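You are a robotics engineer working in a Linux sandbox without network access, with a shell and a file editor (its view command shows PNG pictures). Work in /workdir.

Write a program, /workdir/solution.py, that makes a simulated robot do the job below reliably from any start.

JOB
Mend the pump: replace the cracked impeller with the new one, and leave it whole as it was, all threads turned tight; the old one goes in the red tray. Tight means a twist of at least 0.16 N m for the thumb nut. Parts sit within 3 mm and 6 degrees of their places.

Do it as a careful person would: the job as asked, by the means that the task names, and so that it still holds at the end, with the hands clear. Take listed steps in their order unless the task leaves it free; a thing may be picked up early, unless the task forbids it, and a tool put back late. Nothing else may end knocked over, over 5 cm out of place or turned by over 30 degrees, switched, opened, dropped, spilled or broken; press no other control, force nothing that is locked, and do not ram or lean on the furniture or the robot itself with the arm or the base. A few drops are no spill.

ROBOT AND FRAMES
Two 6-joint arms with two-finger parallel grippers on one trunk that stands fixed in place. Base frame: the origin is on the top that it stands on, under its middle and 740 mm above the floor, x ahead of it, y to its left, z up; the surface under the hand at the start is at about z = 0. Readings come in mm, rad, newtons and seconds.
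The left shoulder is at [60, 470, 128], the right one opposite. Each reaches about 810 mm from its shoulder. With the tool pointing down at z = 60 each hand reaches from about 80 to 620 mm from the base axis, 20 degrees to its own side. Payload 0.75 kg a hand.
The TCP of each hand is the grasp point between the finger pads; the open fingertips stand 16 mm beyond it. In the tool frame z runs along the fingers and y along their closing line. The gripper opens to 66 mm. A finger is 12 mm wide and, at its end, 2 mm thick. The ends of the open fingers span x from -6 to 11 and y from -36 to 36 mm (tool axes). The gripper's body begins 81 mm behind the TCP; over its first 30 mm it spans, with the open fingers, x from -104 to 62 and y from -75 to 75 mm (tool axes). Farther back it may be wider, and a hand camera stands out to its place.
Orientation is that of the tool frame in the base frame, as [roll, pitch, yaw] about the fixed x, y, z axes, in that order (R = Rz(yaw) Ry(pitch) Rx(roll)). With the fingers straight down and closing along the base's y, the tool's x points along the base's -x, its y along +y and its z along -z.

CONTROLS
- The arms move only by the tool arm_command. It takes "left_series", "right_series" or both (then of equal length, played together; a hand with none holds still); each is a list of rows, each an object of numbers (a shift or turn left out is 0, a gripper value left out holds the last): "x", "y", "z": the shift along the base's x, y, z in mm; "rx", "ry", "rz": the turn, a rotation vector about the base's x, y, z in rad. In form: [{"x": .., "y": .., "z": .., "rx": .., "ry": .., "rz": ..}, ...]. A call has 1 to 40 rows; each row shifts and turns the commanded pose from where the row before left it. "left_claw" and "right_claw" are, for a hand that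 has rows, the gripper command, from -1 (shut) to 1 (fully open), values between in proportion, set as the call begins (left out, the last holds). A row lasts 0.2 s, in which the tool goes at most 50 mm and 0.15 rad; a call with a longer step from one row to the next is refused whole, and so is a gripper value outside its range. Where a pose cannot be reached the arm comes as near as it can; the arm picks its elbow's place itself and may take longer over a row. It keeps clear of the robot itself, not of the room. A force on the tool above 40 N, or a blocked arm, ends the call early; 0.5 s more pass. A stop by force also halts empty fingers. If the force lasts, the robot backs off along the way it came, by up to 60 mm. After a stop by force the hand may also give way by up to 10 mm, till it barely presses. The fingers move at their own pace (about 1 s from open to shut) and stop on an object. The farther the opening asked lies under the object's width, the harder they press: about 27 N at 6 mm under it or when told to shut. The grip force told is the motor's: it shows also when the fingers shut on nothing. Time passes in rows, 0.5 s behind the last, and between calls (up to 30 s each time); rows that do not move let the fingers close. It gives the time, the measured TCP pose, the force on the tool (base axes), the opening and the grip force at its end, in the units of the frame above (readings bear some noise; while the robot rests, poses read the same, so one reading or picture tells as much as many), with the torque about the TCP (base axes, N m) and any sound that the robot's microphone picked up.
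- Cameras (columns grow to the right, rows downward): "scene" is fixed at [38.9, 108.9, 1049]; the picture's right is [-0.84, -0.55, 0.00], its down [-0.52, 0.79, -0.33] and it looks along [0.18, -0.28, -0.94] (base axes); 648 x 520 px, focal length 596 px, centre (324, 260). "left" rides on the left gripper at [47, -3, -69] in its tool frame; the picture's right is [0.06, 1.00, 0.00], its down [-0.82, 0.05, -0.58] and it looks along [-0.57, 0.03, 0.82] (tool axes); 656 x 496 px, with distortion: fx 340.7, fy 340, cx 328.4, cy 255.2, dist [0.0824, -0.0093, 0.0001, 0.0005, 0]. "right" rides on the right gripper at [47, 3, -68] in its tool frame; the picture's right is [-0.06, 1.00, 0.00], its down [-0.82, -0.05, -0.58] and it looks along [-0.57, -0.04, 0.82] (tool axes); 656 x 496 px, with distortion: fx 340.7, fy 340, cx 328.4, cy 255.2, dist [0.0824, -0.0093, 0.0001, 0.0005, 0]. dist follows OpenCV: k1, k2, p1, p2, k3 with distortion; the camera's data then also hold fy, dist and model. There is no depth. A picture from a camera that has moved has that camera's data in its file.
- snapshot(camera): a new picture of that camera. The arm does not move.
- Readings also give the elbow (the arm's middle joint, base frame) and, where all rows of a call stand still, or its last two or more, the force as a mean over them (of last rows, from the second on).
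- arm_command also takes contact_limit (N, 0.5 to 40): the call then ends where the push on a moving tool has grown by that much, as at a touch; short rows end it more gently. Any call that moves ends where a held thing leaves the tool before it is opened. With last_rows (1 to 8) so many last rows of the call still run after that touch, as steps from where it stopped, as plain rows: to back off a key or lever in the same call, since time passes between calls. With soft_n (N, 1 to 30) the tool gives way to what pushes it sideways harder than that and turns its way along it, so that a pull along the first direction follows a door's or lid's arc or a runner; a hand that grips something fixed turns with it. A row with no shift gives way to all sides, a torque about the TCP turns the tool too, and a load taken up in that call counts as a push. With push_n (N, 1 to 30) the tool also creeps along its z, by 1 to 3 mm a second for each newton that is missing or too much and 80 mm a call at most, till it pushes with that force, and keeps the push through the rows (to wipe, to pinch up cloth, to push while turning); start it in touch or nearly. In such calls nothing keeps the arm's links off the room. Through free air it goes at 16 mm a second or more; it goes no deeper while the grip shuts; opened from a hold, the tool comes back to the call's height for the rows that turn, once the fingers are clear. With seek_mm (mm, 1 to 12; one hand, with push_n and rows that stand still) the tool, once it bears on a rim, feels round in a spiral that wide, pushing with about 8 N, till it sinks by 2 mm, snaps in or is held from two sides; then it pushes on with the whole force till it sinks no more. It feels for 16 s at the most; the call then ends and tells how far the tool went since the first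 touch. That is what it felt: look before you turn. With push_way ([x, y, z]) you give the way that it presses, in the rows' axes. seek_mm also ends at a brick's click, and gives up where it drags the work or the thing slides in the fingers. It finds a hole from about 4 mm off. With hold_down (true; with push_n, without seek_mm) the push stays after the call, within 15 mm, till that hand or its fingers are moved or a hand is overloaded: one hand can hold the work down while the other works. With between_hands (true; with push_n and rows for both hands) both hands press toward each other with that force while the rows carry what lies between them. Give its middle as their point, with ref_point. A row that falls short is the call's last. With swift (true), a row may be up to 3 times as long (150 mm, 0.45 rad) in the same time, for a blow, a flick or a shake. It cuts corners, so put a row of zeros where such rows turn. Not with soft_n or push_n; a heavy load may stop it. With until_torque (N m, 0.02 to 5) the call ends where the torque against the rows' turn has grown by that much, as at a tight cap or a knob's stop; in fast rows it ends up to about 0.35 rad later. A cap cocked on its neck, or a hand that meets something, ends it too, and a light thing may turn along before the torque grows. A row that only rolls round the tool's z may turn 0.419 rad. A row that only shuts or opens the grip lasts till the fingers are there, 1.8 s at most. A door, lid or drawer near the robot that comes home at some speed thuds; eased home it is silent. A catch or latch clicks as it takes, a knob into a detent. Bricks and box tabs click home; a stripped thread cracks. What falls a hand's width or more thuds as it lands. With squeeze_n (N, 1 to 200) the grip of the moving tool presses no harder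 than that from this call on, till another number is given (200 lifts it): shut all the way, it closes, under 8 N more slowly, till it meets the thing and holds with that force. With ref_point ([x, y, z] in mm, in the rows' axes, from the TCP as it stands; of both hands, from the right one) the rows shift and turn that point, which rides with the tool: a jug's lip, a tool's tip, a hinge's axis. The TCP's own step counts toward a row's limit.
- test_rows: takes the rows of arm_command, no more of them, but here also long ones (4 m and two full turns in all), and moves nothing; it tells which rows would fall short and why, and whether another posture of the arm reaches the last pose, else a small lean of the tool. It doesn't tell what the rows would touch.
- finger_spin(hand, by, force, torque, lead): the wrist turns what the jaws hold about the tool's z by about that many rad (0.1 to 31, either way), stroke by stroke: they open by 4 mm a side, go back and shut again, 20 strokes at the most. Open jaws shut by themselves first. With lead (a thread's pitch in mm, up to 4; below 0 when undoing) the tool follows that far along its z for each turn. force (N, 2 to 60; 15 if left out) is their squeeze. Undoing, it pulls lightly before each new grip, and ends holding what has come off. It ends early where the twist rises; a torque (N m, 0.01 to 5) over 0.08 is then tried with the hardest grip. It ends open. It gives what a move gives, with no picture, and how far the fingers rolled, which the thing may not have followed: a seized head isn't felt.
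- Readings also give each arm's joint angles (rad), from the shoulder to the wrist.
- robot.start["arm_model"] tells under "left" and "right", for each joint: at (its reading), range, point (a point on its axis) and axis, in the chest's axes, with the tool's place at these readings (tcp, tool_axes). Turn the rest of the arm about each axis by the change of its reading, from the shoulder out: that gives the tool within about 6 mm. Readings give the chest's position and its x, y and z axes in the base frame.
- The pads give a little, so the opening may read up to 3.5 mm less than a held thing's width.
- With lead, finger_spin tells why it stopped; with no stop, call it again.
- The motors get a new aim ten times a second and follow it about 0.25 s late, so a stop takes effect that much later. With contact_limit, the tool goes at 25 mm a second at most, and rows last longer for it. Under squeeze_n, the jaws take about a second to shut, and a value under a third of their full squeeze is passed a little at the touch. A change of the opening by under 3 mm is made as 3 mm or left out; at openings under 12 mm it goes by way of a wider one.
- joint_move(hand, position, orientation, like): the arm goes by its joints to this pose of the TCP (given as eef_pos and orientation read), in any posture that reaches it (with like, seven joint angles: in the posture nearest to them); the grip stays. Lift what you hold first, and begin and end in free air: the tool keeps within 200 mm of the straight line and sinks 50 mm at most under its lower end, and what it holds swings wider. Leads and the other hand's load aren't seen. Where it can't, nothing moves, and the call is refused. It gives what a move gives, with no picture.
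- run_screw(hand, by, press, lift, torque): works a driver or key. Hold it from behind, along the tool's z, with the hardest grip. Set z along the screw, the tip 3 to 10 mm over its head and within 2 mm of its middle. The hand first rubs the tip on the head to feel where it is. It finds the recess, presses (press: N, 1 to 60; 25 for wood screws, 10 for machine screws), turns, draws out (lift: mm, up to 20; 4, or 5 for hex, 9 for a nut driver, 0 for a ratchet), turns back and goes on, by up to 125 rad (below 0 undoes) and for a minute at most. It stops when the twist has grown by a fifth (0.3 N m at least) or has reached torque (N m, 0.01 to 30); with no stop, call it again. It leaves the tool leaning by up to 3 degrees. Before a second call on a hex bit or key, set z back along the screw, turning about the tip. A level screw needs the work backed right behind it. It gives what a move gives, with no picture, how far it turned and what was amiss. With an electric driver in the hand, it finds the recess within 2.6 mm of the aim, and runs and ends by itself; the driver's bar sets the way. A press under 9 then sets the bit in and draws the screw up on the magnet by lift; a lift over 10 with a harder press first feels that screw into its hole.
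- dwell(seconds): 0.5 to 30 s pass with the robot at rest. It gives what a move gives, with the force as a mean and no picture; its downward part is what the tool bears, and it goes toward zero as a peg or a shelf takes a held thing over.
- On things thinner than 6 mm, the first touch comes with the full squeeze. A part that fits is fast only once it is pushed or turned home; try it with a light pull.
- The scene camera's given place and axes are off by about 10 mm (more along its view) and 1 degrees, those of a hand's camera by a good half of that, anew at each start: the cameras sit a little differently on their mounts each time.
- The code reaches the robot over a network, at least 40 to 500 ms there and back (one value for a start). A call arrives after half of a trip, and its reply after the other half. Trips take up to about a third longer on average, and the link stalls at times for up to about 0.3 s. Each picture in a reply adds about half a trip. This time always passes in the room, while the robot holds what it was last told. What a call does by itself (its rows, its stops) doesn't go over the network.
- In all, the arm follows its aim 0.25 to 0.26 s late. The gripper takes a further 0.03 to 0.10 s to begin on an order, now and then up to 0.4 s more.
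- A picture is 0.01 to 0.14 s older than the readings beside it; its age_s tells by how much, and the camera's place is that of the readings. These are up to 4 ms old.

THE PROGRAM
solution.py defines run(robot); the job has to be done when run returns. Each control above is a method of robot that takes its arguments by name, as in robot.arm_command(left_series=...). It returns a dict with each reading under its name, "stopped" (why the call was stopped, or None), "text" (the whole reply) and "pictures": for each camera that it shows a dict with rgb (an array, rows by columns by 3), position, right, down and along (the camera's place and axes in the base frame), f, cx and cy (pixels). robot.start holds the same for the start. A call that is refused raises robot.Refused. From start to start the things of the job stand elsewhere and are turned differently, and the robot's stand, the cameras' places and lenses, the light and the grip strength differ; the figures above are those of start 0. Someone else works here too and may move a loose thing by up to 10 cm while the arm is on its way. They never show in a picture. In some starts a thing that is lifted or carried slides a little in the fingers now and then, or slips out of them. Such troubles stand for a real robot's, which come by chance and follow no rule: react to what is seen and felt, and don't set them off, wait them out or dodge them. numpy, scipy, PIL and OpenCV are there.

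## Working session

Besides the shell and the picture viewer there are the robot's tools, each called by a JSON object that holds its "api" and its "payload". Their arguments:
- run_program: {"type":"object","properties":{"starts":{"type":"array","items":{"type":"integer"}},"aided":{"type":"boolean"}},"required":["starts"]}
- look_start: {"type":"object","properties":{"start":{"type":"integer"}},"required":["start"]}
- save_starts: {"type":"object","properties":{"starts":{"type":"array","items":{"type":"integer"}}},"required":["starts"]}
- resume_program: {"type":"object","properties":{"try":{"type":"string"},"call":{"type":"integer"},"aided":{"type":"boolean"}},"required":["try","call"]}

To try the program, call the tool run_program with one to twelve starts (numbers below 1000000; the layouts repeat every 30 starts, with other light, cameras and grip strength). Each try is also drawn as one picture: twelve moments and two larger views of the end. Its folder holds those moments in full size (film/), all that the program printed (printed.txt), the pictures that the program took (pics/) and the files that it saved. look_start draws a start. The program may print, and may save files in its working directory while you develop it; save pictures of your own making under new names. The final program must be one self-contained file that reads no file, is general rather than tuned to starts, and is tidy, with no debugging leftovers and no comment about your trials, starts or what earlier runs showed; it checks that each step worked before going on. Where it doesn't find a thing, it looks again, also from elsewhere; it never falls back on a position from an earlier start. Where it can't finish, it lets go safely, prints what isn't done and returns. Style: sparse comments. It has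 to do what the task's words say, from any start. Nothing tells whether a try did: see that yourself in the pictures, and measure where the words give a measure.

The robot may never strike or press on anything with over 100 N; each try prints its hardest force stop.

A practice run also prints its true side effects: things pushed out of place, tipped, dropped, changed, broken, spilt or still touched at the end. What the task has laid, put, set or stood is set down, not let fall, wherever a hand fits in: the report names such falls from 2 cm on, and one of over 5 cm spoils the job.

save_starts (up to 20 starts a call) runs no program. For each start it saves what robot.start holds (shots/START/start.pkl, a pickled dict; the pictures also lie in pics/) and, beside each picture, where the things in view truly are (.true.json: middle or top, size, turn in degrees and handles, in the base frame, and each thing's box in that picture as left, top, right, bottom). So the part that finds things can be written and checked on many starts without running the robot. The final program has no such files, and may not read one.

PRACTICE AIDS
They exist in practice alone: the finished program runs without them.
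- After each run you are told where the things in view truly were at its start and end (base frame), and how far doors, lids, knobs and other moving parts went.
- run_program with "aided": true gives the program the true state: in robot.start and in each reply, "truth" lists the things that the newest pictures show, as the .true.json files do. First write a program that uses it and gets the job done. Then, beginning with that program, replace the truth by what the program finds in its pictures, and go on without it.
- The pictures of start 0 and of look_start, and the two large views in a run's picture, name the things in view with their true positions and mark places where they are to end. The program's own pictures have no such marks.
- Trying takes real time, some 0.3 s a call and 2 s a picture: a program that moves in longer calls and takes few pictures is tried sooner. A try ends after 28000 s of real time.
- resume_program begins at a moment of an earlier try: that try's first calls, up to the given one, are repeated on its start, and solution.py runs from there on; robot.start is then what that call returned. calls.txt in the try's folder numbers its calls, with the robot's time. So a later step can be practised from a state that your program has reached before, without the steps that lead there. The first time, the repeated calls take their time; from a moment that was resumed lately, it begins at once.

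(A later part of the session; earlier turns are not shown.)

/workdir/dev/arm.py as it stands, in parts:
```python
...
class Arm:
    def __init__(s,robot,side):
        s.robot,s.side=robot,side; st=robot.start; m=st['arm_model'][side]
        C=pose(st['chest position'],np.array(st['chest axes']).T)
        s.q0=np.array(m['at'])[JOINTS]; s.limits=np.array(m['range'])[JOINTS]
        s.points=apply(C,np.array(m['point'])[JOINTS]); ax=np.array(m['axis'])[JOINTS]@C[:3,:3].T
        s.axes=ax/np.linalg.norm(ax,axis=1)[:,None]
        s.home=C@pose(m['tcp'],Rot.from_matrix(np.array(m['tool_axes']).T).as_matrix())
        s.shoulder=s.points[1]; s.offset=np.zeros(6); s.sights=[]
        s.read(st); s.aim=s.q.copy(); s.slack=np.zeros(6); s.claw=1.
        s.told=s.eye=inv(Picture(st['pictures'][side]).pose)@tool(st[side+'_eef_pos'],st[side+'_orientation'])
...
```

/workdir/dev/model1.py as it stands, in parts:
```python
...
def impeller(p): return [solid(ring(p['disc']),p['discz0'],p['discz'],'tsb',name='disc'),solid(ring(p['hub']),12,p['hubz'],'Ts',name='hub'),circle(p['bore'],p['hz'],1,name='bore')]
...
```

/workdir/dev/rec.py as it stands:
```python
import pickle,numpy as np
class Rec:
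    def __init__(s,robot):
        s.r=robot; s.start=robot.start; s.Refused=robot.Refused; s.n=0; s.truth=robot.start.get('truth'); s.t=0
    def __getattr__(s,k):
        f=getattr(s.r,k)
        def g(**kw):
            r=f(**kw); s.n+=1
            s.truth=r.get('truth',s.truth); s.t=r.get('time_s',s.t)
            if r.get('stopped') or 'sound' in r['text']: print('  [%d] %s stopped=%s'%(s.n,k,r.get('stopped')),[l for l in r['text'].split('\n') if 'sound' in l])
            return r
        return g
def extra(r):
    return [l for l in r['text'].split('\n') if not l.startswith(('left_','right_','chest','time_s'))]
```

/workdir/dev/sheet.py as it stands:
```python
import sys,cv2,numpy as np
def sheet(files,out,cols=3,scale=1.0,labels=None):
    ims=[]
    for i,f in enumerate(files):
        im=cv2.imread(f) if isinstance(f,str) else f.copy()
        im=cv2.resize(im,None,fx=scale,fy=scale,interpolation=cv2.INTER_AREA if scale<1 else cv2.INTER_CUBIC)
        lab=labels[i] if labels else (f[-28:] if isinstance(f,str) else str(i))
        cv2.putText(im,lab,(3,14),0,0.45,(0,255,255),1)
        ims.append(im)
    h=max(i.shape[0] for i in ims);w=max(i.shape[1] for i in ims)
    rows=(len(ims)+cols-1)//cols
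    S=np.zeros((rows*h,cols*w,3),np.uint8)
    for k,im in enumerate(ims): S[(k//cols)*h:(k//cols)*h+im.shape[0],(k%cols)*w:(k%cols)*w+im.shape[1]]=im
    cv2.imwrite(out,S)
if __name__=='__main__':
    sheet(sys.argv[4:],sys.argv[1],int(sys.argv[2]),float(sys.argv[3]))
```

View /workdir/dev/a.png

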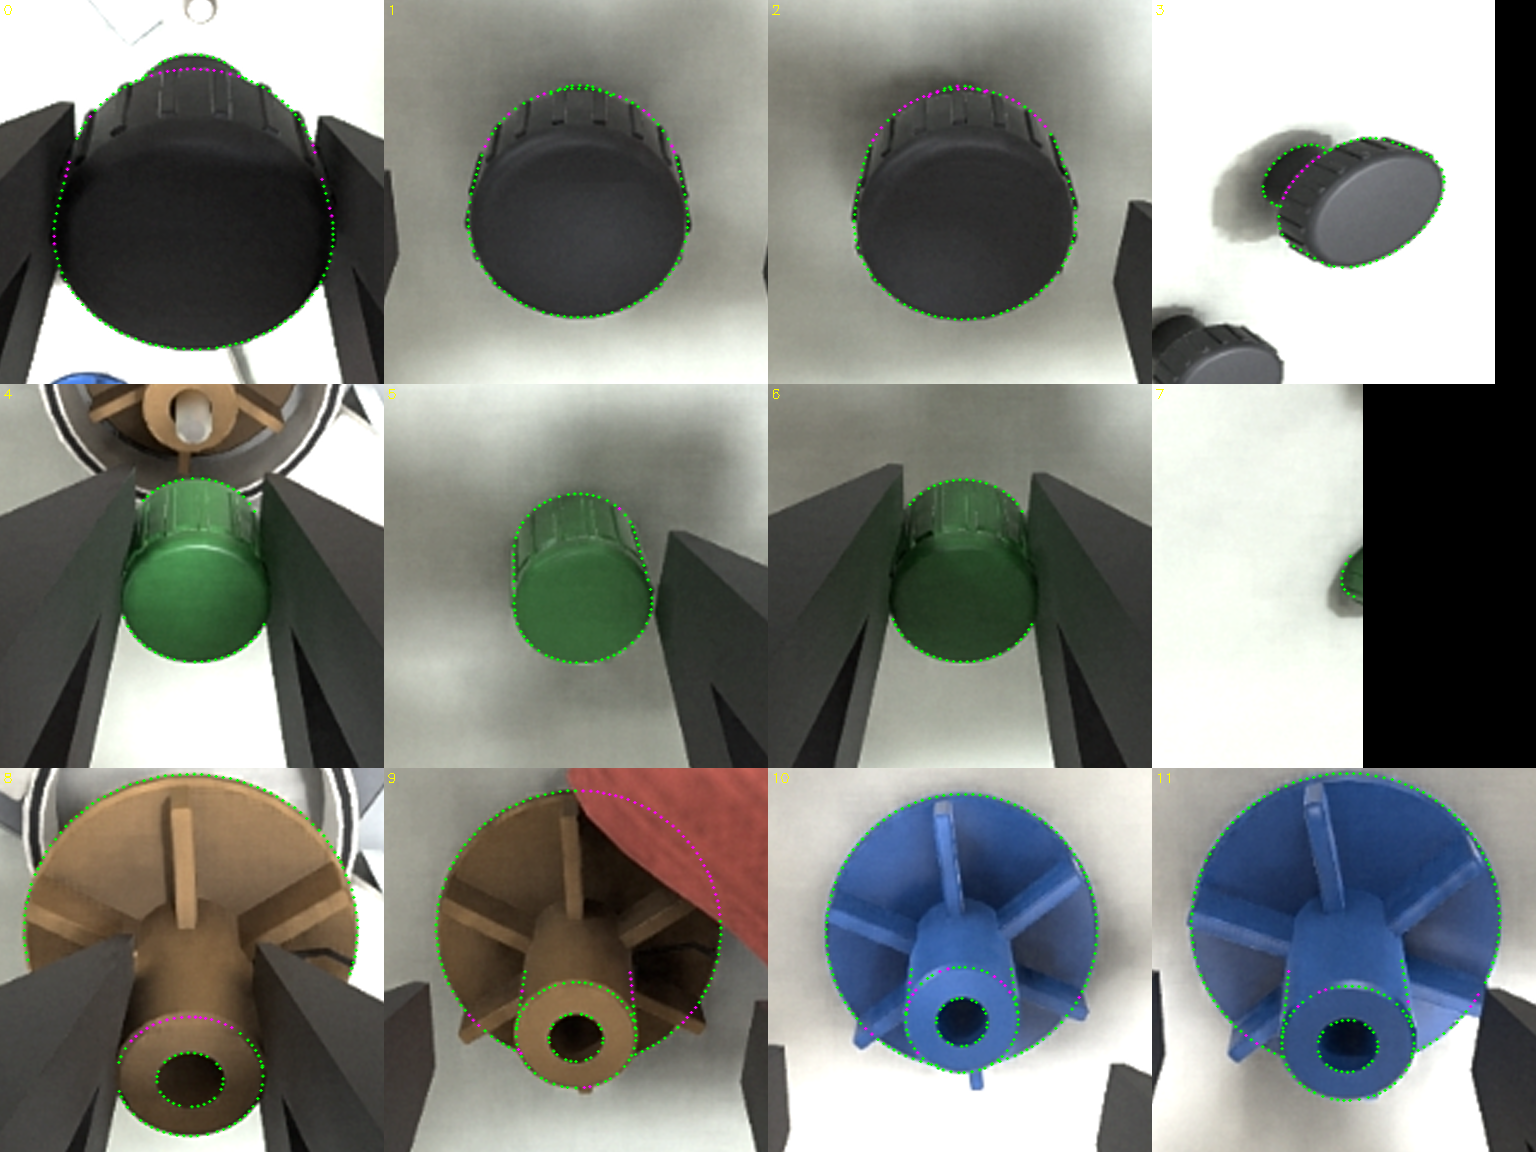

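```bash
mkdir -p /workdir/dev/src && cd /workdir/dev/src && cat > a_geometry.py <<'E'
"""Replace the pump's cracked impeller.

Poses are 4x4 matrices in mm. Things are located by fitting their outlines to the edges in a
picture; every grasp and fit is aimed by the hand camera and checked afterwards.
"""
import itertools
from functools import cached_property

import cv2
import numpy as np
from scipy.spatial.transform import Rotation


class Trouble(Exception):
    """A step did not work out."""


class Slip(Trouble):
    """The held part left the fingers."""


# ---------------------------------------------------------------- geometry

UP = np.array([0., 0., 1.])
DOWN = np.diag([-1., 1., -1.])


def turn(vector):
    return Rotation.from_rotvec(vector).as_matrix()


def rz(angle):
    return turn(UP * angle)


def pose(p=(0, 0, 0), R=np.eye(3)):
    T = np.eye(4)
    T[:3, :3], T[:3, 3] = R, p
    return T


def inv(T):
    return pose(-T[:3, :3].T @ T[:3, 3], T[:3, :3].T)


def apply(T, points):
    return np.asarray(points, float) @ T[:3, :3].T + T[:3, 3]


def raised(T, dz):
    return pose(UP * dz) @ T


def gap(A, B):
    return np.r_[A[:3, 3] - B[:3, 3], Rotation.from_matrix(A[:3, :3] @ B[:3, :3].T).as_rotvec()]


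def apart(A, B):
    return np.hypot(*(A - B)[:2, 3])


def unit(v):
    return v / np.maximum(np.linalg.norm(v, axis=-1, keepdims=True), 1e-9)


def swing(a, b):
    """The least rotation that takes direction a to direction b."""
    axis = np.cross(a, b)
    return turn(unit(axis) * np.arctan2(np.linalg.norm(axis), np.dot(a, b)))


def tilt(T):
    return np.arccos(np.clip(T[2, 2], -1, 1))


def yaw(T):
    R = swing(T[:3, 2], UP) @ T[:3, :3]
    return np.arctan2(R[1, 0], R[0, 0])


def wrap(angle):
    return (angle + np.pi) % (2 * np.pi) - np.pi


# ---------------------------------------------------------------- shapes

def ring(r, x=0., n=32):
    a = np.arange(n) * 2 * np.pi / n
    r *= 1 + (n > 12) * (np.pi / n) ** 2 / 3
    return np.c_[x + r * np.cos(a), r * np.sin(a)]


def rect(x0, x1, y0, y1):
    return np.array([[x0, y0], [x1, y0], [x1, y1], [x0, y1]], float)


def lozenge(big, small, d):
    a = np.arccos((big - small) / d)
    end, side = np.linspace(-a, a, 11), np.linspace(a, np.pi - a, 7)
    half = np.r_[np.c_[d + small * np.cos(end), small * np.sin(end)], big * np.c_[np.cos(side), np.sin(side)]]
    return np.r_[half, -half]


class Solid:
    """A convex prism.

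    edges: b, t, s for its bottom, top and side edges where they form the silhouette, in capitals
    for creases too. dark: 1 if it is darker than what lies behind it, -1 if brighter.
    """

    def __init__(self, polygon, z0, z1, edges='bts', dark=0, top=None, hides=True):
        n = len(polygon)
        i = np.arange(n)
        j = (i + 1) % n
        V = np.r_[np.c_[polygon, np.full(n, z0)], np.c_[polygon if top is None else top, np.full(n, z1)]]
        self.corners, self.dark, self.hides = V, dark, hides
        self.normals = np.r_[unit(np.cross(V[j] - V[i], V[i + n] - V[i])), [-UP, UP]]
        self.depths = (self.normals * V[np.r_[i, 0, n]]).sum(1)
        kinds = dict(b=(i, j, i, i * 0 + n), t=(i + n, j + n, i, i * 0 + n + 1), s=(i, i + n, i, (i - 1) % n))
        self.edges = np.concatenate([np.c_[np.transpose(kinds[k.lower()]), np.full(n, k.isupper())] for k in edges])

    def moved(self, T):
        new = object.__new__(Solid)
        normals = self.normals @ T[:3, :3].T
        vars(new).update(vars(self), corners=apply(T, self.corners), normals=normals,
                         depths=self.depths + normals @ T[:3, 3])
        return new


def moved(shape, T):
    return [solid.moved(T) for solid in shape]


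def circle(r, z, dark=0, x=0.):
    return Solid(ring(r, x), z - .05, z, 'T', dark, hides=False)


def fingers(opening, length=41.3):
    shape = []
    for side in (-1, 1):
        def section(back):
            y = sorted(side * (opening / 2 + np.array([.1007 * back, 1.62 + .446 * back])))
            return rect(-1.8 - .362 * back, 8.15 + .201 * back, *y)
        shape.append(Solid(section(length), 16 - length, 16, 'ts', 1, top=section(0)))
    return shape


STUD_X, STUD_TOP, SHAFT_TOP = 52., 91.5, 97.
THREAD = 6.2
PITCH = 1.

PUMP = [Solid(rect(-69.7, 69.7, -39.6, 39.6), 3, 6.8, 'bt'),
        Solid(rect(-31.7, 31.7, -25.9, 25.9), 11, 40.2, 'Ts'),
        Solid(rect(-20.8, 20.8, 25.9, 37.2), 11.7, 41.2),
        Solid(rect(-22, 22, -26.4, -25.9), 15.9, 35.3, hides=False),
        Solid(ring(26.8), 50.9, 71.8, 'bs'),
        Solid(ring(7.9, n=24), 20, 50, 's').moved(pose([8, 0, 63.1], turn([-np.pi / 2, 0, 0]))),
        circle(25.9, 72.2, 1), circle(24.5, 72.2, -1), circle(23.6, 72.1, 1),
        Solid(ring(2.65, n=16), 72, 95.8, 'ts'),
        Solid(rect(-59, 59, -8.5, 8.5), 65.5, 71.3)]
for stud in (-STUD_X, STUD_X):
    PUMP += [Solid(ring(5.1, stud, 6), 4, 65.5, 's'), Solid(ring(2.95, stud, 16), 72, 90.6, 'ts')]
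COVER = [Solid(lozenge(28.4, 9.4, STUD_X), 0, 6), Solid(ring(20.9), 6, 36.5, 'Ts'),
         Solid(ring(11.1), 36.5, 52, 's'), Solid(ring(11.6), 52.4, 54.4, 'ts'), circle(8.3, 56.3, 1),
         circle(3.7, 6.05, x=-STUD_X), circle(3.7, 6.05, x=STUD_X)]
NUT = [Solid(ring(7.6), 0, 18.5, 'bs', 1), Solid(ring(13.4), 18.5, 29.7, dark=1)]
CAP = [Solid(ring(7.5), 0, 13.2)]
IMPELLER = [Solid(ring(21), 0, 1.5), Solid(ring(7.15), 12, 30.4, 'Ts'), circle(3.27, 30.6, 1)]
TRAY = np.array([130., 120.])
TRAY_FLOOR = 4.
E
cat > b_vision.py <<'E'


# ---------------------------------------------------------------- vision

CELL = 4.
GRID = np.stack(np.meshgrid(np.arange(-120, 560, CELL), np.arange(-520, 520, CELL), indexing='ij'), -1)


def hidden(shape, eye, points, margin):
    out = np.zeros(len(points), bool)
    for solid in shape:
        if solid.hides:
            rate = (points - eye) @ solid.normals.T
            t = (solid.depths - margin - solid.normals @ eye) / np.where(abs(rate) < 1e-9, 1e-9, rate)
            out |= np.where(rate < 0, t, 0).max(1) < np.where(rate >= 0, t, 1).min(1).clip(max=1)
    return out


class Picture:
    """A camera picture. pose places the camera; screen holds what blocks its view, in camera axes."""

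    def __init__(self, data):
        self.rgb = np.ascontiguousarray(data['rgb'][:, :, :3])
        self.size = np.array(self.rgb.shape[1::-1])
        self.focal = np.array([data['f'], data.get('fy', data['f'])])
        self.centre = np.array([data['cx'], data['cy']]) - .5
        self.dist = np.array(data.get('dist', np.zeros(5)), float)
        axes = np.column_stack([data['right'], data['down'], data['along']])
        self.pose = pose(data['position'], Rotation.from_matrix(axes).as_matrix())
        self.tone = np.log(cv2.GaussianBlur(self.rgb.astype(np.float32), (0, 0), .7) + 40)
        self.screen = []
        self.maps = {}

    def project(self, points):
        z = np.maximum(points[..., 2], 1.)
        x, y = points[..., 0] / z, points[..., 1] / z
        k1, k2, p1, p2, k3 = self.dist
        r = np.minimum(x * x + y * y, 2.5)
        g = 1 + r * (k1 + r * (k2 + r * k3))
        return np.stack([x * g + 2 * p1 * x * y + p2 * (r + 2 * x * x),
                         y * g + p1 * (r + 2 * y * y) + 2 * p2 * x * y], -1) * self.focal + self.centre

    def shows(self, points, uv):
        return (points[..., 2] > 15) & (uv > 3).all(-1) & (uv < self.size - 4).all(-1)

    def rays(self, uv):
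        flat = (np.asarray(uv, float).reshape(-1, 1, 2) - self.centre) / self.focal
        flat = cv2.undistortPoints(flat, np.eye(3), self.dist).reshape(-1, 2)
        return np.c_[flat, np.ones(len(flat))]

    def ground(self, uv, z):
        rays, eye = self.rays(uv) @ self.pose[:3, :3].T, self.pose[:3, 3]
        return eye + rays * (z - eye[2]) / np.minimum(rays[:, 2:], -.05)

    @staticmethod
    def sample(image, uv, how=cv2.INTER_LINEAR):
        return cv2.remap(image, uv.astype(np.float32), None, how, borderMode=cv2.BORDER_REPLICATE)

    @cached_property
    def slopes(self):
        gx, gy = (cv2.Sobel(self.tone, cv2.CV_32F, *d, scale=.125) for d in ((1, 0), (0, 1)))
        best = (gx * gx + gy * gy).argmax(2)[..., None]
        return np.take_along_axis(gx, best, 2)[..., 0], np.take_along_axis(gy, best, 2)[..., 0]

    @cached_property
    def colours(self):
        """Masks by colour, with the pale table as white."""
        log = np.log(cv2.GaussianBlur(self.rgb.astype(np.float32), (0, 0), 1) + 6)
        light = log.mean(2)
        paleness = light - 3 * np.maximum(np.ptp(log, axis=2) - .3, 0)
        r, g, b = np.moveaxis(log - np.median(log[paleness >= np.percentile(paleness, 70)], axis=0), 2, 0)
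        light, hue = (r + g + b) / 3, np.hypot(r - g, g - b)
        smooth = cv2.blur(np.hypot(*self.slopes), (3, 3)) < .022
        masks = dict(red=(r - g > .5) & (r - g > 2 * (g - b)) & (light > -1.7),
                     brown=(r - g > .15) & (g - b > .15) & (r - g < 2 * (g - b)) & (light < -.25),
                     blue=(b - r > .55) & (b - g > .2),
                     clear=(b - r > .17) & (g - r > .08) & (b - g > 0) & (light > -1),
                     green=(g - r > .25) & (g - b > .2),
                     black=(light < -.65) & (hue < .3),
                     table=(hue < .13) & (light > -.85) & smooth)
        return {name: mask.astype(np.uint8) for name, mask in masks.items()}

    def unscreened(self):
        mask = np.ones(self.rgb.shape[:2], np.uint8)
        for solid in self.screen:
            a, b = solid.corners[solid.edges[:, 0]], solid.corners[solid.edges[:, 1]]
            points = np.concatenate([solid.corners, (a + b) / 2])
            cv2.fillConvexPoly(mask, cv2.convexHull(self.project(points).astype(np.int32)), 0)
        return cv2.erode(mask, np.ones((9, 9), np.uint8))

    def plan(self, colour, z=0.):
        """Seen from above: which cells of the grid are in view, and which of them have this colour."""
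        points = apply(inv(self.pose), np.dstack([GRID, np.full(GRID.shape[:2], z)]))
        uv = self.project(points)
        seen = self.shows(points, uv) & (self.sample(self.unscreened(), uv, cv2.INTER_NEAREST) > 0)
        seen &= np.hypot(points[..., 0], points[..., 1]) < 1.4 * points[..., 2]
        return seen, seen & (self.sample(self.colours[colour] * np.float32(1), uv) > .6)

    def blobs(self, colour, z, least, most):
        """Places of the patches of one colour whose area, in mm2 across the line of sight, is in range."""
        mask = cv2.morphologyEx(self.colours[colour] & self.unscreened(), cv2.MORPH_CLOSE, np.ones((3, 3), np.uint8))
        count, _, stats, middles = cv2.connectedComponentsWithStats(mask)
        if count < 2:
            return []
        places = self.ground(middles[1:], z)
        local = apply(inv(self.pose), places)
        areas = stats[1:, cv2.CC_STAT_AREA] * local[:, 2] ** 3 / np.linalg.norm(local, axis=1) / self.focal.prod()
        return list(places[(areas > least) & (areas < most) & (stats[1:, cv2.CC_STAT_AREA] > 12)])

    def share(self, colour, shape, T):
        """How much of a shape's silhouette has this colour."""
        mask = np.zeros(self.rgb.shape[:2], np.uint8)
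        for solid in moved(shape, inv(self.pose) @ T):
            cv2.fillConvexPoly(mask, cv2.convexHull(self.project(solid.corners).astype(np.int32)), 1)
        mask &= self.unscreened()
        return (mask & self.colours[colour]).sum() / max(mask.sum(), 1)

    def outline(self, shape, T, spacing=4.):
        """Visible edge points of a shape at T (camera axes): points, pixels, outward normals, contrast signs."""
        eye, rows = inv(T)[:3, 3], []
        for solid in shape:
            front = solid.normals @ eye > solid.depths
            a, b = front[solid.edges[:, 2]], front[solid.edges[:, 3]]
            keep = (a != b) | (a & b & (solid.edges[:, 4] > 0))
            edges, rim = solid.edges[keep], (a != b)[keep]
            uv = self.project(apply(T, solid.corners))
            lengths = np.minimum(np.linalg.norm(uv[edges[:, 0]] - uv[edges[:, 1]], axis=1), 800)
            n = np.diff(np.floor(np.r_[0, np.cumsum(lengths)] / spacing + .5)).astype(int)
            e = np.repeat(np.arange(len(edges)), n)
            t = (np.arange(len(e)) - np.repeat(np.cumsum(n) - n, n) + .5) / n[e]
            A, B = solid.corners[edges[e, 0]], solid.corners[edges[e, 1]]
            rows.append(np.c_[A + (B - A) * t[:, None], B - A,
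                              solid.normals[edges[e, 2]] + solid.normals[edges[e, 3]], rim[e] * solid.dark])
        rows = np.concatenate(rows)
        local = apply(T, rows[:, :3])
        rows = rows[self.shows(local, self.project(local)) & ~hidden(self.screen, np.zeros(3), local, -.5)]
        rows = rows[~hidden(shape, eye, rows[:, :3], .25)]
        uv = self.project(apply(T, rows[:, :3]))
        along = unit(self.project(apply(T, rows[:, :3] + .2 * unit(rows[:, 3:6]))) - uv)
        normals = along[:, ::-1] * [1, -1]
        outward = self.project(apply(T, rows[:, :3] + .2 * rows[:, 6:9])) - uv
        return rows[:, :3], uv, normals * np.where((outward * normals).sum(1) < 0, -1, 1)[:, None], rows[:, 9]

    def edges_across(self, uv, normals, dark, reach):
        """Offsets and weights of the strongest few edges along each normal."""
        d = np.arange(-reach - 1, reach + 1.01, .5)
        line, along = uv[:, None] + d[:, None] * normals[:, None], (normals[:, ::-1] * [-1, 1])[:, None]
        profile = sum(self.sample(self.tone, line + k * along) for k in (-1.3, 0, 1.3)) / 3
        change = profile[:, 2:] - profile[:, :-2]
        light = change.mean(2)
        strength = np.hypot(light, 1.5 * np.linalg.norm(change - light[..., None], axis=2))
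        strength[dark[:, None] * light < 0] = 0
        a, b, c = strength[:, :-2], strength[:, 1:-1], strength[:, 2:]
        peaks = np.where((b > a) & (b >= c) & (b > .012), b, 0)
        offsets = np.where(peaks > 0, d[2:-2] + .25 * (a - c) / np.minimum(a - 2 * b + c, -1e-9), 0)
        best = np.argsort(-peaks, 1)[:, :4]
        peaks = np.take_along_axis(peaks, best, 1)
        weights = peaks ** 2 / (peaks ** 2 + .04 ** 2) * np.sqrt(peaks / np.maximum(peaks[:, :1], 1e-9))
        return np.take_along_axis(offsets, best, 1), weights

    def fit(self, shape, T, spread, pivot, reaches=(10, 6, 4, 3)):
        """Refine T to the edges; spread is how far it may shift and turn in the axes of pivot.

        Returns the share of the outline that found an edge, and the pose.
        """
        start, back, x = inv(self.pose) @ T @ pivot, inv(pivot), np.zeros(6)
        stiffness, probes = 1 / np.array(spread, float) ** 2, np.diag([.05, .05, .05, 1e-3, 1e-3, 1e-3])

        def placed(x):
            return start @ pose(x[:3], turn(x[3:])) @ back

        for reach in reaches:
            points, uv, normals, dark = self.outline(shape, placed(x))
            if len(points) < 12:
                return 0., T
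            offsets, weights = self.edges_across(uv, normals, dark, reach)
            x0 = x
            J = np.column_stack([((self.project(apply(placed(x0 + h), points)) - uv) * normals).sum(1) / h.sum()
                                 for h in probes])
            for width in np.geomspace(.45 * reach, max(.15 * reach, .6), 8):
                misses = offsets - (J @ (x - x0))[:, None]
                votes = weights * np.exp(-.5 * (misses / width) ** 2)
                total = votes.sum(1)
                trust, miss = total / (total + .15) / (6 * width ** 2), (votes * misses).sum(1) / (total + 1e-9)
                x = x + np.linalg.solve(J.T @ (J * trust[:, None]) + np.diag(stiffness),
                                        J.T @ (trust * miss) - stiffness * x)
        return float(np.mean(total > .25)), self.pose @ placed(x)

    def edge_maps(self, cell):
        if cell not in self.maps:
            gx, gy = self.slopes
            size = np.hypot(gx, gy) + 1e-6
            strength, (w, h), maps = size ** 2 / (size ** 2 + .025 ** 2), self.size // cell, []
            for a in np.arange(16) * np.pi / 8:
                match = np.maximum((gx * np.cos(a) + gy * np.sin(a)) / size, 0).astype(np.float32)
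                edge = cv2.dilate(strength * cv2.pow(match, 8), np.ones((cell + 1, cell + 1), np.uint8))
                edge = cv2.resize(edge[:h * cell, :w * cell], (w, h), interpolation=cv2.INTER_AREA)
                maps.append(cv2.GaussianBlur(edge, (0, 0), .7))
            maps += [np.maximum(maps[k], maps[k + 8]) for k in range(8)]
            self.maps[cell] = np.array([m - .6 * cv2.blur(m, (9, 9)) for m in maps])
        return self.maps[cell]

    def seek(self, shape, guesses, radius, count, cell=2, level=False):
        """Slide each guess over the picture by up to radius pixels; returns the best few poses.

        level: slide it at its own height rather than across the line of sight.
        """
        n, found = int(radius / cell), []
        maps = np.pad(self.edge_maps(cell), ((0, 0), (n + 1, n + 1), (n + 1, n + 1)))
        for T in guesses:
            points, uv, normals, dark = self.outline(shape, inv(self.pose) @ T, 2.5 * cell)
            if len(points) < 12:
                continue
            way = np.round(np.arctan2(normals[:, 1], normals[:, 0]) * 8 / np.pi).astype(int)
            way = np.where(dark > 0, way % 16, np.where(dark < 0, (way + 8) % 16, 16 + way % 8))
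            score = np.zeros((2 * n + 1, 2 * n + 1), np.float32)
            for k, (u, v) in zip(way, ((uv + .5) / cell).astype(int) + 1):
                score += maps[k, v:v + 2 * n + 1, u:u + 2 * n + 1]
            middle = apply(T, points.mean(0))
            local = apply(inv(self.pose), middle)
            for _ in range(2):
                v, u = np.unravel_index(score.argmax(), score.shape)
                there = self.project(local) + (np.array([u, v]) - n) * cell
                there = self.ground(there, middle[2])[0] if level else apply(self.pose, self.rays(there)[0] * local[2])
                found.append((score[v, u] / (len(way) + 20), pose(there - middle) @ T))
                score[max(v - 3, 0):v + 4, max(u - 3, 0):u + 4] = -1
        return [T for _, T in sorted(found, key=lambda f: -f[0])[:count]]

    def best(self, shape, guesses, spread, pivot, reaches=(10, 6, 4, 3)):
        fits = [self.fit(shape, T, spread, pivot, reaches) for T in guesses]
        return max(fits, key=lambda f: f[0], default=(0., None))

    def tray(self, near=None):
        """The best match for the red tray: how well it fits (2 at best) and its pose."""
        seen, red = self.plan('red', 10.)
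        votes, best = np.where(red, 1, -2 * seen).astype(np.float32), (0., None)
        round_it = np.where(red, -2, seen).astype(np.float32)
        cells = np.moveaxis(np.mgrid[-30:31, -30:31], 0, -1) * CELL
        for angle in np.radians(np.arange(0, 180, 10)):
            beyond = (abs(cells @ rz(angle)[:2, :2]) - TRAY / 2).max(2)
            inside, band = beyond < -3, (beyond > 3) & (beyond < 18)
            score = sum(cv2.filter2D(image, -1, np.float32(mask / mask.sum()), borderType=cv2.BORDER_CONSTANT)
                        for image, mask in ((votes, inside), (round_it, band)))
            score *= cv2.blur(np.float32(red), (20, 20)) > .25
            if near is not None:
                score *= np.linalg.norm(GRID - near[:2, 3], axis=2) < 150
            at = np.unravel_index(score.argmax(), score.shape)
            if score[at] > best[0]:
                best = score[at], pose([*GRID[at], 0], rz(angle))
        return best
E
cat > c_arm.py <<'E'


# ---------------------------------------------------------------- arms

JOINTS = [0, 1, 3, 4, 5, 6]
SHOULDER, ROLL = 1, 5
SAG = np.radians([0, -.55, -.3, 0, -.1, 0])
FRICTION = np.radians([.17, 1.1, .55, .38, .38, .28])
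SCATTER = np.radians([.07, .15, .17, .2, .13, .15])
ROLL_LIMIT = 2.8
STRETCH = 575.
PAD = np.array([0., 0., 10.])


def tool_pose(reply, side):
    return pose(reply[side + '_eef_pos'], Rotation.from_euler('xyz', reply[side + '_orientation']).as_matrix())


class Arm:
    """One arm, steered in joint space with its sag, friction and reading errors allowed for."""

    def __init__(self, robot, side):
        start, model = robot.start, robot.start['arm_model'][side]
        chest = pose(start['chest position'], np.transpose(start['chest axes']))
        self.robot, self.side = robot, side
        self.zero, self.limits = np.array(model['at'])[JOINTS], np.array(model['range'])[JOINTS]
        self.points = apply(chest, np.array(model['point'])[JOINTS])
        self.axes = unit(np.array(model['axis'])[JOINTS] @ chest[:3, :3].T)
        self.home = chest @ pose(model['tcp'], Rotation.from_matrix(np.transpose(model['tool_axes'])).as_matrix())
        self.shoulder = self.points[SHOULDER]
        self.wrist = apply(inv(self.home), self.points[4])
        self.offset, self.shift, self.sights = np.zeros(6), np.zeros(3), []
        self.lag = np.c_[SAG, FRICTION]
        self.doubt = np.array([np.diag([.3 * f, .2 * f]) ** 2 for f in FRICTION])
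        self.read(start)
        self.aim = self.q.copy()
        self.camera = inv(tool_pose(start, side)) @ Picture(start['pictures'][side]).pose
        self.part = self.hold = None
        self.resting = False

    def fk(self, q):
        T, axes, points = np.eye(4), np.zeros((6, 3)), np.zeros((6, 3))
        for i, R in enumerate(turn(self.axes * (q - self.zero)[:, None])):
            axes[i], points[i] = T[:3, :3] @ self.axes[i], apply(T, self.points[i])
            T = T @ pose(self.points[i] - R @ self.points[i], R)
        T = T @ self.home
        return T, np.r_[np.cross(axes, T[:3, 3] - points).T, axes.T]

    def at(self, q=None):
        return pose(self.shift) @ self.fk((self.q if q is None else q) + self.offset)[0]

    def jacobian(self, q, point):
        T, J = self.fk(q + self.offset)
        J[:3] += np.cross(J[3:].T, T[:3, :3] @ point).T
        return J

    def ik(self, T, q):
        weight = np.array([1, 1, 1, 200, 200, 200.])
        for _ in range(40):
            F, J = self.fk(q + self.offset)
            miss, J = gap(T, pose(self.shift) @ F) * weight, J * weight[:, None]
            d = np.linalg.solve(J.T @ J + 4 * np.eye(6), J.T @ miss)
            q = q + d * min(1, .3 / max(abs(d).max(), 1e-9))
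            if abs(d).max() < 1e-5:
                break
        if np.linalg.norm(miss) > 1 or (q < self.limits[:, 0] + .04).any() or (q > self.limits[:, 1] - .04).any():
            raise Trouble(f'the {self.side} hand cannot reach {np.round(T[:3, 3])}')
        return q

    def read(self, reply):
        q = np.array(reply[self.side + '_joint angles'])[JOINTS]
        T, J = self.fk(q)
        weight = np.array([1, 1, 1, 300, 300, 300.])
        J, miss = J * weight[:, None], gap(tool_pose(reply, self.side), T) * weight
        self.q = q + np.linalg.solve(J.T @ J + 1e4 * np.eye(6), J.T @ miss)
        self.opening, self.push = reply[self.side + '_opening'], reply[self.side + '_wrist_force'][2]
        self.twist = reply[self.side + '_torque'][2]
        self.clicked = 'click' in reply['text']

    def heading(self, p):
        return np.arctan2(*(p - self.shoulder)[1::-1])

    def distance(self, p):
        return np.hypot(*(p - self.shoulder)[:2])

    def roll_of(self, T):
        return wrap(yaw(T @ pose(R=DOWN)) - self.heading(T[:3, 3]))

    def facing(self, p, roll=0., lean=0.):
        """The tool at p, pointing down but for an outward lean."""
        return pose(p, rz(self.heading(np.array(p))) @ turn([0, -lean, 0]) @ rz(roll) @ DOWN)

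    def lean_for(self, T):
        outward = np.cross(unit((T[:3, 3] - self.shoulder) * [1, 1, 0]), UP)
        for lean in np.arange(0, .9, .02):
            leaning = pose(T[:3, 3], turn(outward * lean) @ T[:3, :3])
            if np.linalg.norm(apply(leaning, self.wrist) - self.shift - self.shoulder) < STRETCH:
                break
        return lean, leaning

    def within_reach(self, T):
        return self.lean_for(T)[1]

    def send(self, aims, **options):
        rows, last = [], self.aim
        for aim in aims:
            d = gap(self.fk(aim)[0], self.fk(last)[0])
            most = .41 if abs(aim - last)[:ROLL].max() < 1e-9 else .147
            n = int(max(np.linalg.norm(d[:3]) / 49, np.linalg.norm(d[3:]) / most)) + 1
            rows += [dict(zip(('x', 'y', 'z', 'rx', 'ry', 'rz'), (d / n).tolist()))] * n
            last = aim
        for i in range(0, len(rows), 40):
            reply = self.robot.arm_command(**{self.side + '_series': rows[i:i + 40]}, **options)
            if reply['stopped']:
                break
        self.read(reply)
        self.aim, self.resting = last.copy(), False
        if reply['stopped'] or 'out of reach' in reply['text']:
            self.aim = self.q.copy()
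            if self.part and 'left the tool' in reply['text']:
                raise Slip(f'the {self.part.name} slipped from the fingers')
            if 'until_torque' not in options:
                raise Trouble(f'the {self.side} arm was stopped')
        return reply

    def follow(self, path, free=True, rest=0, **options):
        """Go through joint poses, leading each joint by its friction; free moves refine that lead."""
        path = np.r_[[self.q], path]
        steps, sag, friction = np.diff(path, axis=0), *self.lag.T
        way = np.zeros_like(steps)
        for j in range(6):
            side, k = np.clip((self.aim - self.q - sag)[j] / friction[j], -1, 1), 0
            while k < len(steps):
                end = k + 1
                while end < len(steps) and steps[end, j] * steps[k, j] >= 0 and (steps[k, j] or not steps[end, j]):
                    end += 1
                run = steps[k:end, j].sum()
                side = np.sign(run) if abs(run) > .4 * SCATTER[j] else side
                way[k:end, j], k = side, end
        aims = list(path[1:] + sag + way * friction)
        reply = self.send(aims + aims[-1:] * rest, **options)
        for j in np.flatnonzero(free * (abs(way[-1]) == 1) * (abs(self.q - path[0]) > 2 * SCATTER)):
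            self.doubt[j, 0, 0] += (.03 * FRICTION[j] * (1 + 8 * abs(self.q - path[0])[:3].sum())) ** 2
            h, miss = np.array([1, way[-1, j]]), path[-1, j] - self.q[j]
            gain = self.doubt[j] @ h / (h @ self.doubt[j] @ h + 2 * SCATTER[j] ** 2)
            self.lag[j] += gain * np.clip(miss, -3 * SCATTER[j], 3 * SCATTER[j])
            self.doubt[j] -= np.outer(gain, h @ self.doubt[j])
        return reply

    def line(self, T, q, speed):
        start = self.at(q)
        d = gap(T, start)
        n = int(1.25 * max(np.linalg.norm(d[:3]) / (.2 * speed), np.linalg.norm(d[3:]) / .11)) + 2
        path = []
        for t in np.arange(1, n + 1) / n:
            t -= .6 * np.sin(2 * np.pi * t) / (2 * np.pi)
            q = self.ik(pose(start[:3, 3] + t * d[:3], turn(t * d[3:]) @ start[:3, :3]), q)
            path.append(q)
        return path

    def move(self, T, speed=60., **options):
        self.follow(self.line(T, self.q, speed), **options)

    def travel(self, T, height, **options):
        """Go up to that height, roll, cross over and come down to T."""
        here, path = self.at(), [self.q]
        if here[2, 3] < height - 5:
            path += self.line(self.within_reach(raised(here, height - here[2, 3])), self.q, 140.)
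        roll = self.roll_of(T) - self.roll_of(self.at(path[-1]))
        if abs(roll) > .5:
            n = int(abs(roll) / .38) + 1
            path += [path[-1] + np.eye(6)[ROLL] * roll * k / n for k in range(1, n + 1)]
        if T[2, 3] < height - 5:
            path += self.line(self.within_reach(raised(T, height - T[2, 3])), path[-1], 200.)
        self.follow(path[1:] + self.line(T, path[-1], 140.), rest=1, **options)

    def error(self, T, point=PAD):
        return gap(T @ pose(point), self.at() @ pose(point))

    def settle(self, T, point=PAD, side=.8, height=2., lean=.025, spin=.05, tries=8):
        """Correct the pose by small steps, each with the few joints that help most."""
        allowed = np.array([side, side, height, lean, lean, spin])
        for _ in range(tries):
            miss = self.error(T, point) / allowed
            if np.hypot(*miss[:2]) < 1 and abs(miss[2:]).max() < 1:
                return
            J, plans = self.jacobian(self.q, point) / allowed[:, None], []
            for use in list(itertools.product((False, True), repeat=6))[1:]:
                use, d = np.array(use), np.zeros(6)
                d[use] = np.linalg.lstsq(J[:, use], miss, rcond=None)[0]
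                plans.append((((miss - J @ d) ** 2).sum() + .6 * ((J * SCATTER)[:, use] ** 2).sum(), d))
            self.step(min(plans, key=lambda plan: plan[0])[1])

    def step(self, d, **options):
        n = int(abs(d).max() / .014) + 1
        self.follow(self.q + d * np.arange(1, n + 1)[:, None] / n, **options)

    def shoulder_turn(self, q, dz):
        return np.eye(6)[SHOULDER] * dz / self.jacobian(q, PAD)[2, SHOULDER]

    def dip(self, dz, **options):
        """Sink by the shoulder alone, so that no other joint slips."""
        self.step(self.shoulder_turn(self.q, -dz), **options)

    def poised(self, T, dz):
        """The pose from which a dip of dz ends at T."""
        q = self.ik(T, self.q)
        return self.at(q + self.shoulder_turn(q, dz))

    def relax(self):
        self.send([self.q + self.lag[:, 0]])

    def jaws(self, width):
        return {self.side + '_claw': float(np.clip(width / 33 - 1, -1, 1))}

    def open_to(self, width):
        self.send([self.aim] * 4, **self.jaws(width))

    def roll_to(self, angle, pace=.41, wait=0, **options):
        n = int(abs(angle - self.aim[ROLL]) / pace) + 1
        step = np.eye(6)[ROLL] * (angle - self.aim[ROLL]) / n
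        return self.send([self.aim] * wait + [self.aim + k * step for k in range(1, n + 1)], **options)

    def rest(self):
        if not self.resting:
            T = self.facing([self.shoulder[0] + 170, .94 * self.shoulder[1], 260])
            q = self.ik(T, np.radians([10, -34, 115, 0, 100, 0]))
            T = self.fk(q)[0]
            self.read(self.robot.joint_move(hand=self.side, position=T[:3, 3].tolist(), like=np.insert(q, 2, 0).tolist(),
                                            orientation=Rotation.from_matrix(T[:3, :3]).as_euler('xyz').tolist()))
            self.aim, self.resting = q, True

    def picture(self):
        picture = Picture(self.robot.snapshot(camera=self.side)['pictures'][self.side])
        return self.place(picture)

    def place(self, picture):
        picture.pose = self.at() @ self.camera
        picture.screen = moved(fingers(self.opening, 64.), inv(self.camera))
        if self.part:
            picture.screen += moved(self.part.shape, inv(self.camera) @ self.hold)
        return picture

    def calibrate(self, picture):
        """Find how the camera sits on the hand from the outline of the fingers."""
        tool, shape, picture.screen = self.at(), fingers(self.opening), []
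        guesses = picture.seek(shape, [pose(picture.pose[:3, 2] * d) @ tool for d in (-12, -6, 0, 6, 12)], 50, 3)
        score, T = picture.best(shape, guesses, (8, 8, 8, .008, .008, .008), pose(), (16, 8, 4, 3))
        if score > .7:
            self.camera = inv(T) @ picture.pose
        self.place(picture)
        return score

    def learn(self, epoch, T):
        """Estimate the joints' reading errors: the pump, seen at T, stands level and still on the table."""
        if self.sights and abs(self.q - self.sights[-1][1]).max() < .04:
            return
        self.sights = self.sights[-40:] + [(epoch, self.q, inv(self.at()) @ T)]
        for _ in range(3):
            H = np.eye(6) / np.radians(2.5) ** 2
            g, before = -H @ self.offset, None
            for epoch, q, seen in self.sights:
                T, J = self.at(q) @ seen, self.jacobian(q, seen[:3, 3])
                e = np.r_[T[:3, 3], -T[1, 2], T[0, 2], yaw(T)]
                terms = [(J[2:5], e[2:5], np.array([1.2, .006, .006]))]
                if before and before[0] == epoch:
                    change = np.r_[(e - before[2])[:2], wrap(e[5] - before[2][5])]
                    terms.append(((J - before[1])[[0, 1, 5]], change, np.array([1., 1., .006])))
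                before = epoch, J, e
                for A, r, sigma in terms:
                    A, r = A / sigma[:, None], r / sigma
                    weight = 1 / (1 + r @ r / 30)
                    H, g = H + weight * A.T @ A, g - weight * A.T @ r
            self.offset = self.offset + np.linalg.solve(H, g)
E
cat > ../build.py <<'E'
import sys,glob
src=''.join(open(f).read() for f in sorted(glob.glob('/workdir/dev/src/*.py')))
open('/workdir/dev/main.py','w').write(src)
mode=sys.argv[1] if len(sys.argv)>1 else 'none'
if mode=='clean': open('/workdir/solution.py','w').write(src)
elif mode=='dev':
    open('/workdir/solution.py','w').write(src+'\nREPLAY=%r\n'%(tuple(sys.argv[2:]) or None,)+open('/workdir/dev/harness.py').read())
E
cd /workdir && python dev/build.py && cat > dev/an12.py <<'E'
import sys;sys.path.insert(0,'/workdir/dev')
from main import *
import pickle,json,time,glob
from sheet import sheet
def truth(n):
    T={}
    for f in glob.glob(f'/workdir/shots/{n}/pics/*.true.json'):
        d=json.load(open(f)); d=d if isinstance(d,list) else d.get('things',d)
        for t in d: T.setdefault(t['name'],t)
    return T
PAL=dict(table=(200,200,200),black=(70,70,70),clear=(255,220,150),red=(0,0,255),brown=(30,90,140),blue=(255,0,0),green=(0,255,0))
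def paint(p):
    im=np.zeros_like(p.rgb)
    for k,c in PAL.items(): im[p.colours[k]>0]=c
    return im
if __name__=='__main__':
    ims=[]
    for n,c in ((0,'scene'),(6,'scene'),(17,'scene'),(26,'scene'),(19,'left'),(9,'right'),(2,'left'),(33,'right')):
        p=Picture(pickle.load(open(f'/workdir/shots/{n}/start.pkl','rb'))['pictures'][c]); ims+=[p.rgb[:,:,::-1],paint(p)]
    for r,i in(('011',17),('011',12),('010',7),('011',3)):
        q=pickle.load(open(f'/workdir/runs/{r}_start3/pics.pkl','rb'))[i]['pic']
        p=Picture(dict(rgb=q.rgb,f=340,cx=328,cy=255,right=[1,0,0],down=[0,1,0],along=[0,0,1],position=[0,0,0])); ims+=[p.rgb[:,:,::-1],paint(p)]
    sheet(ims,'/workdir/dev/a.png',6,.42)
E
python dev/an12.py
```

```text
(no output)
```

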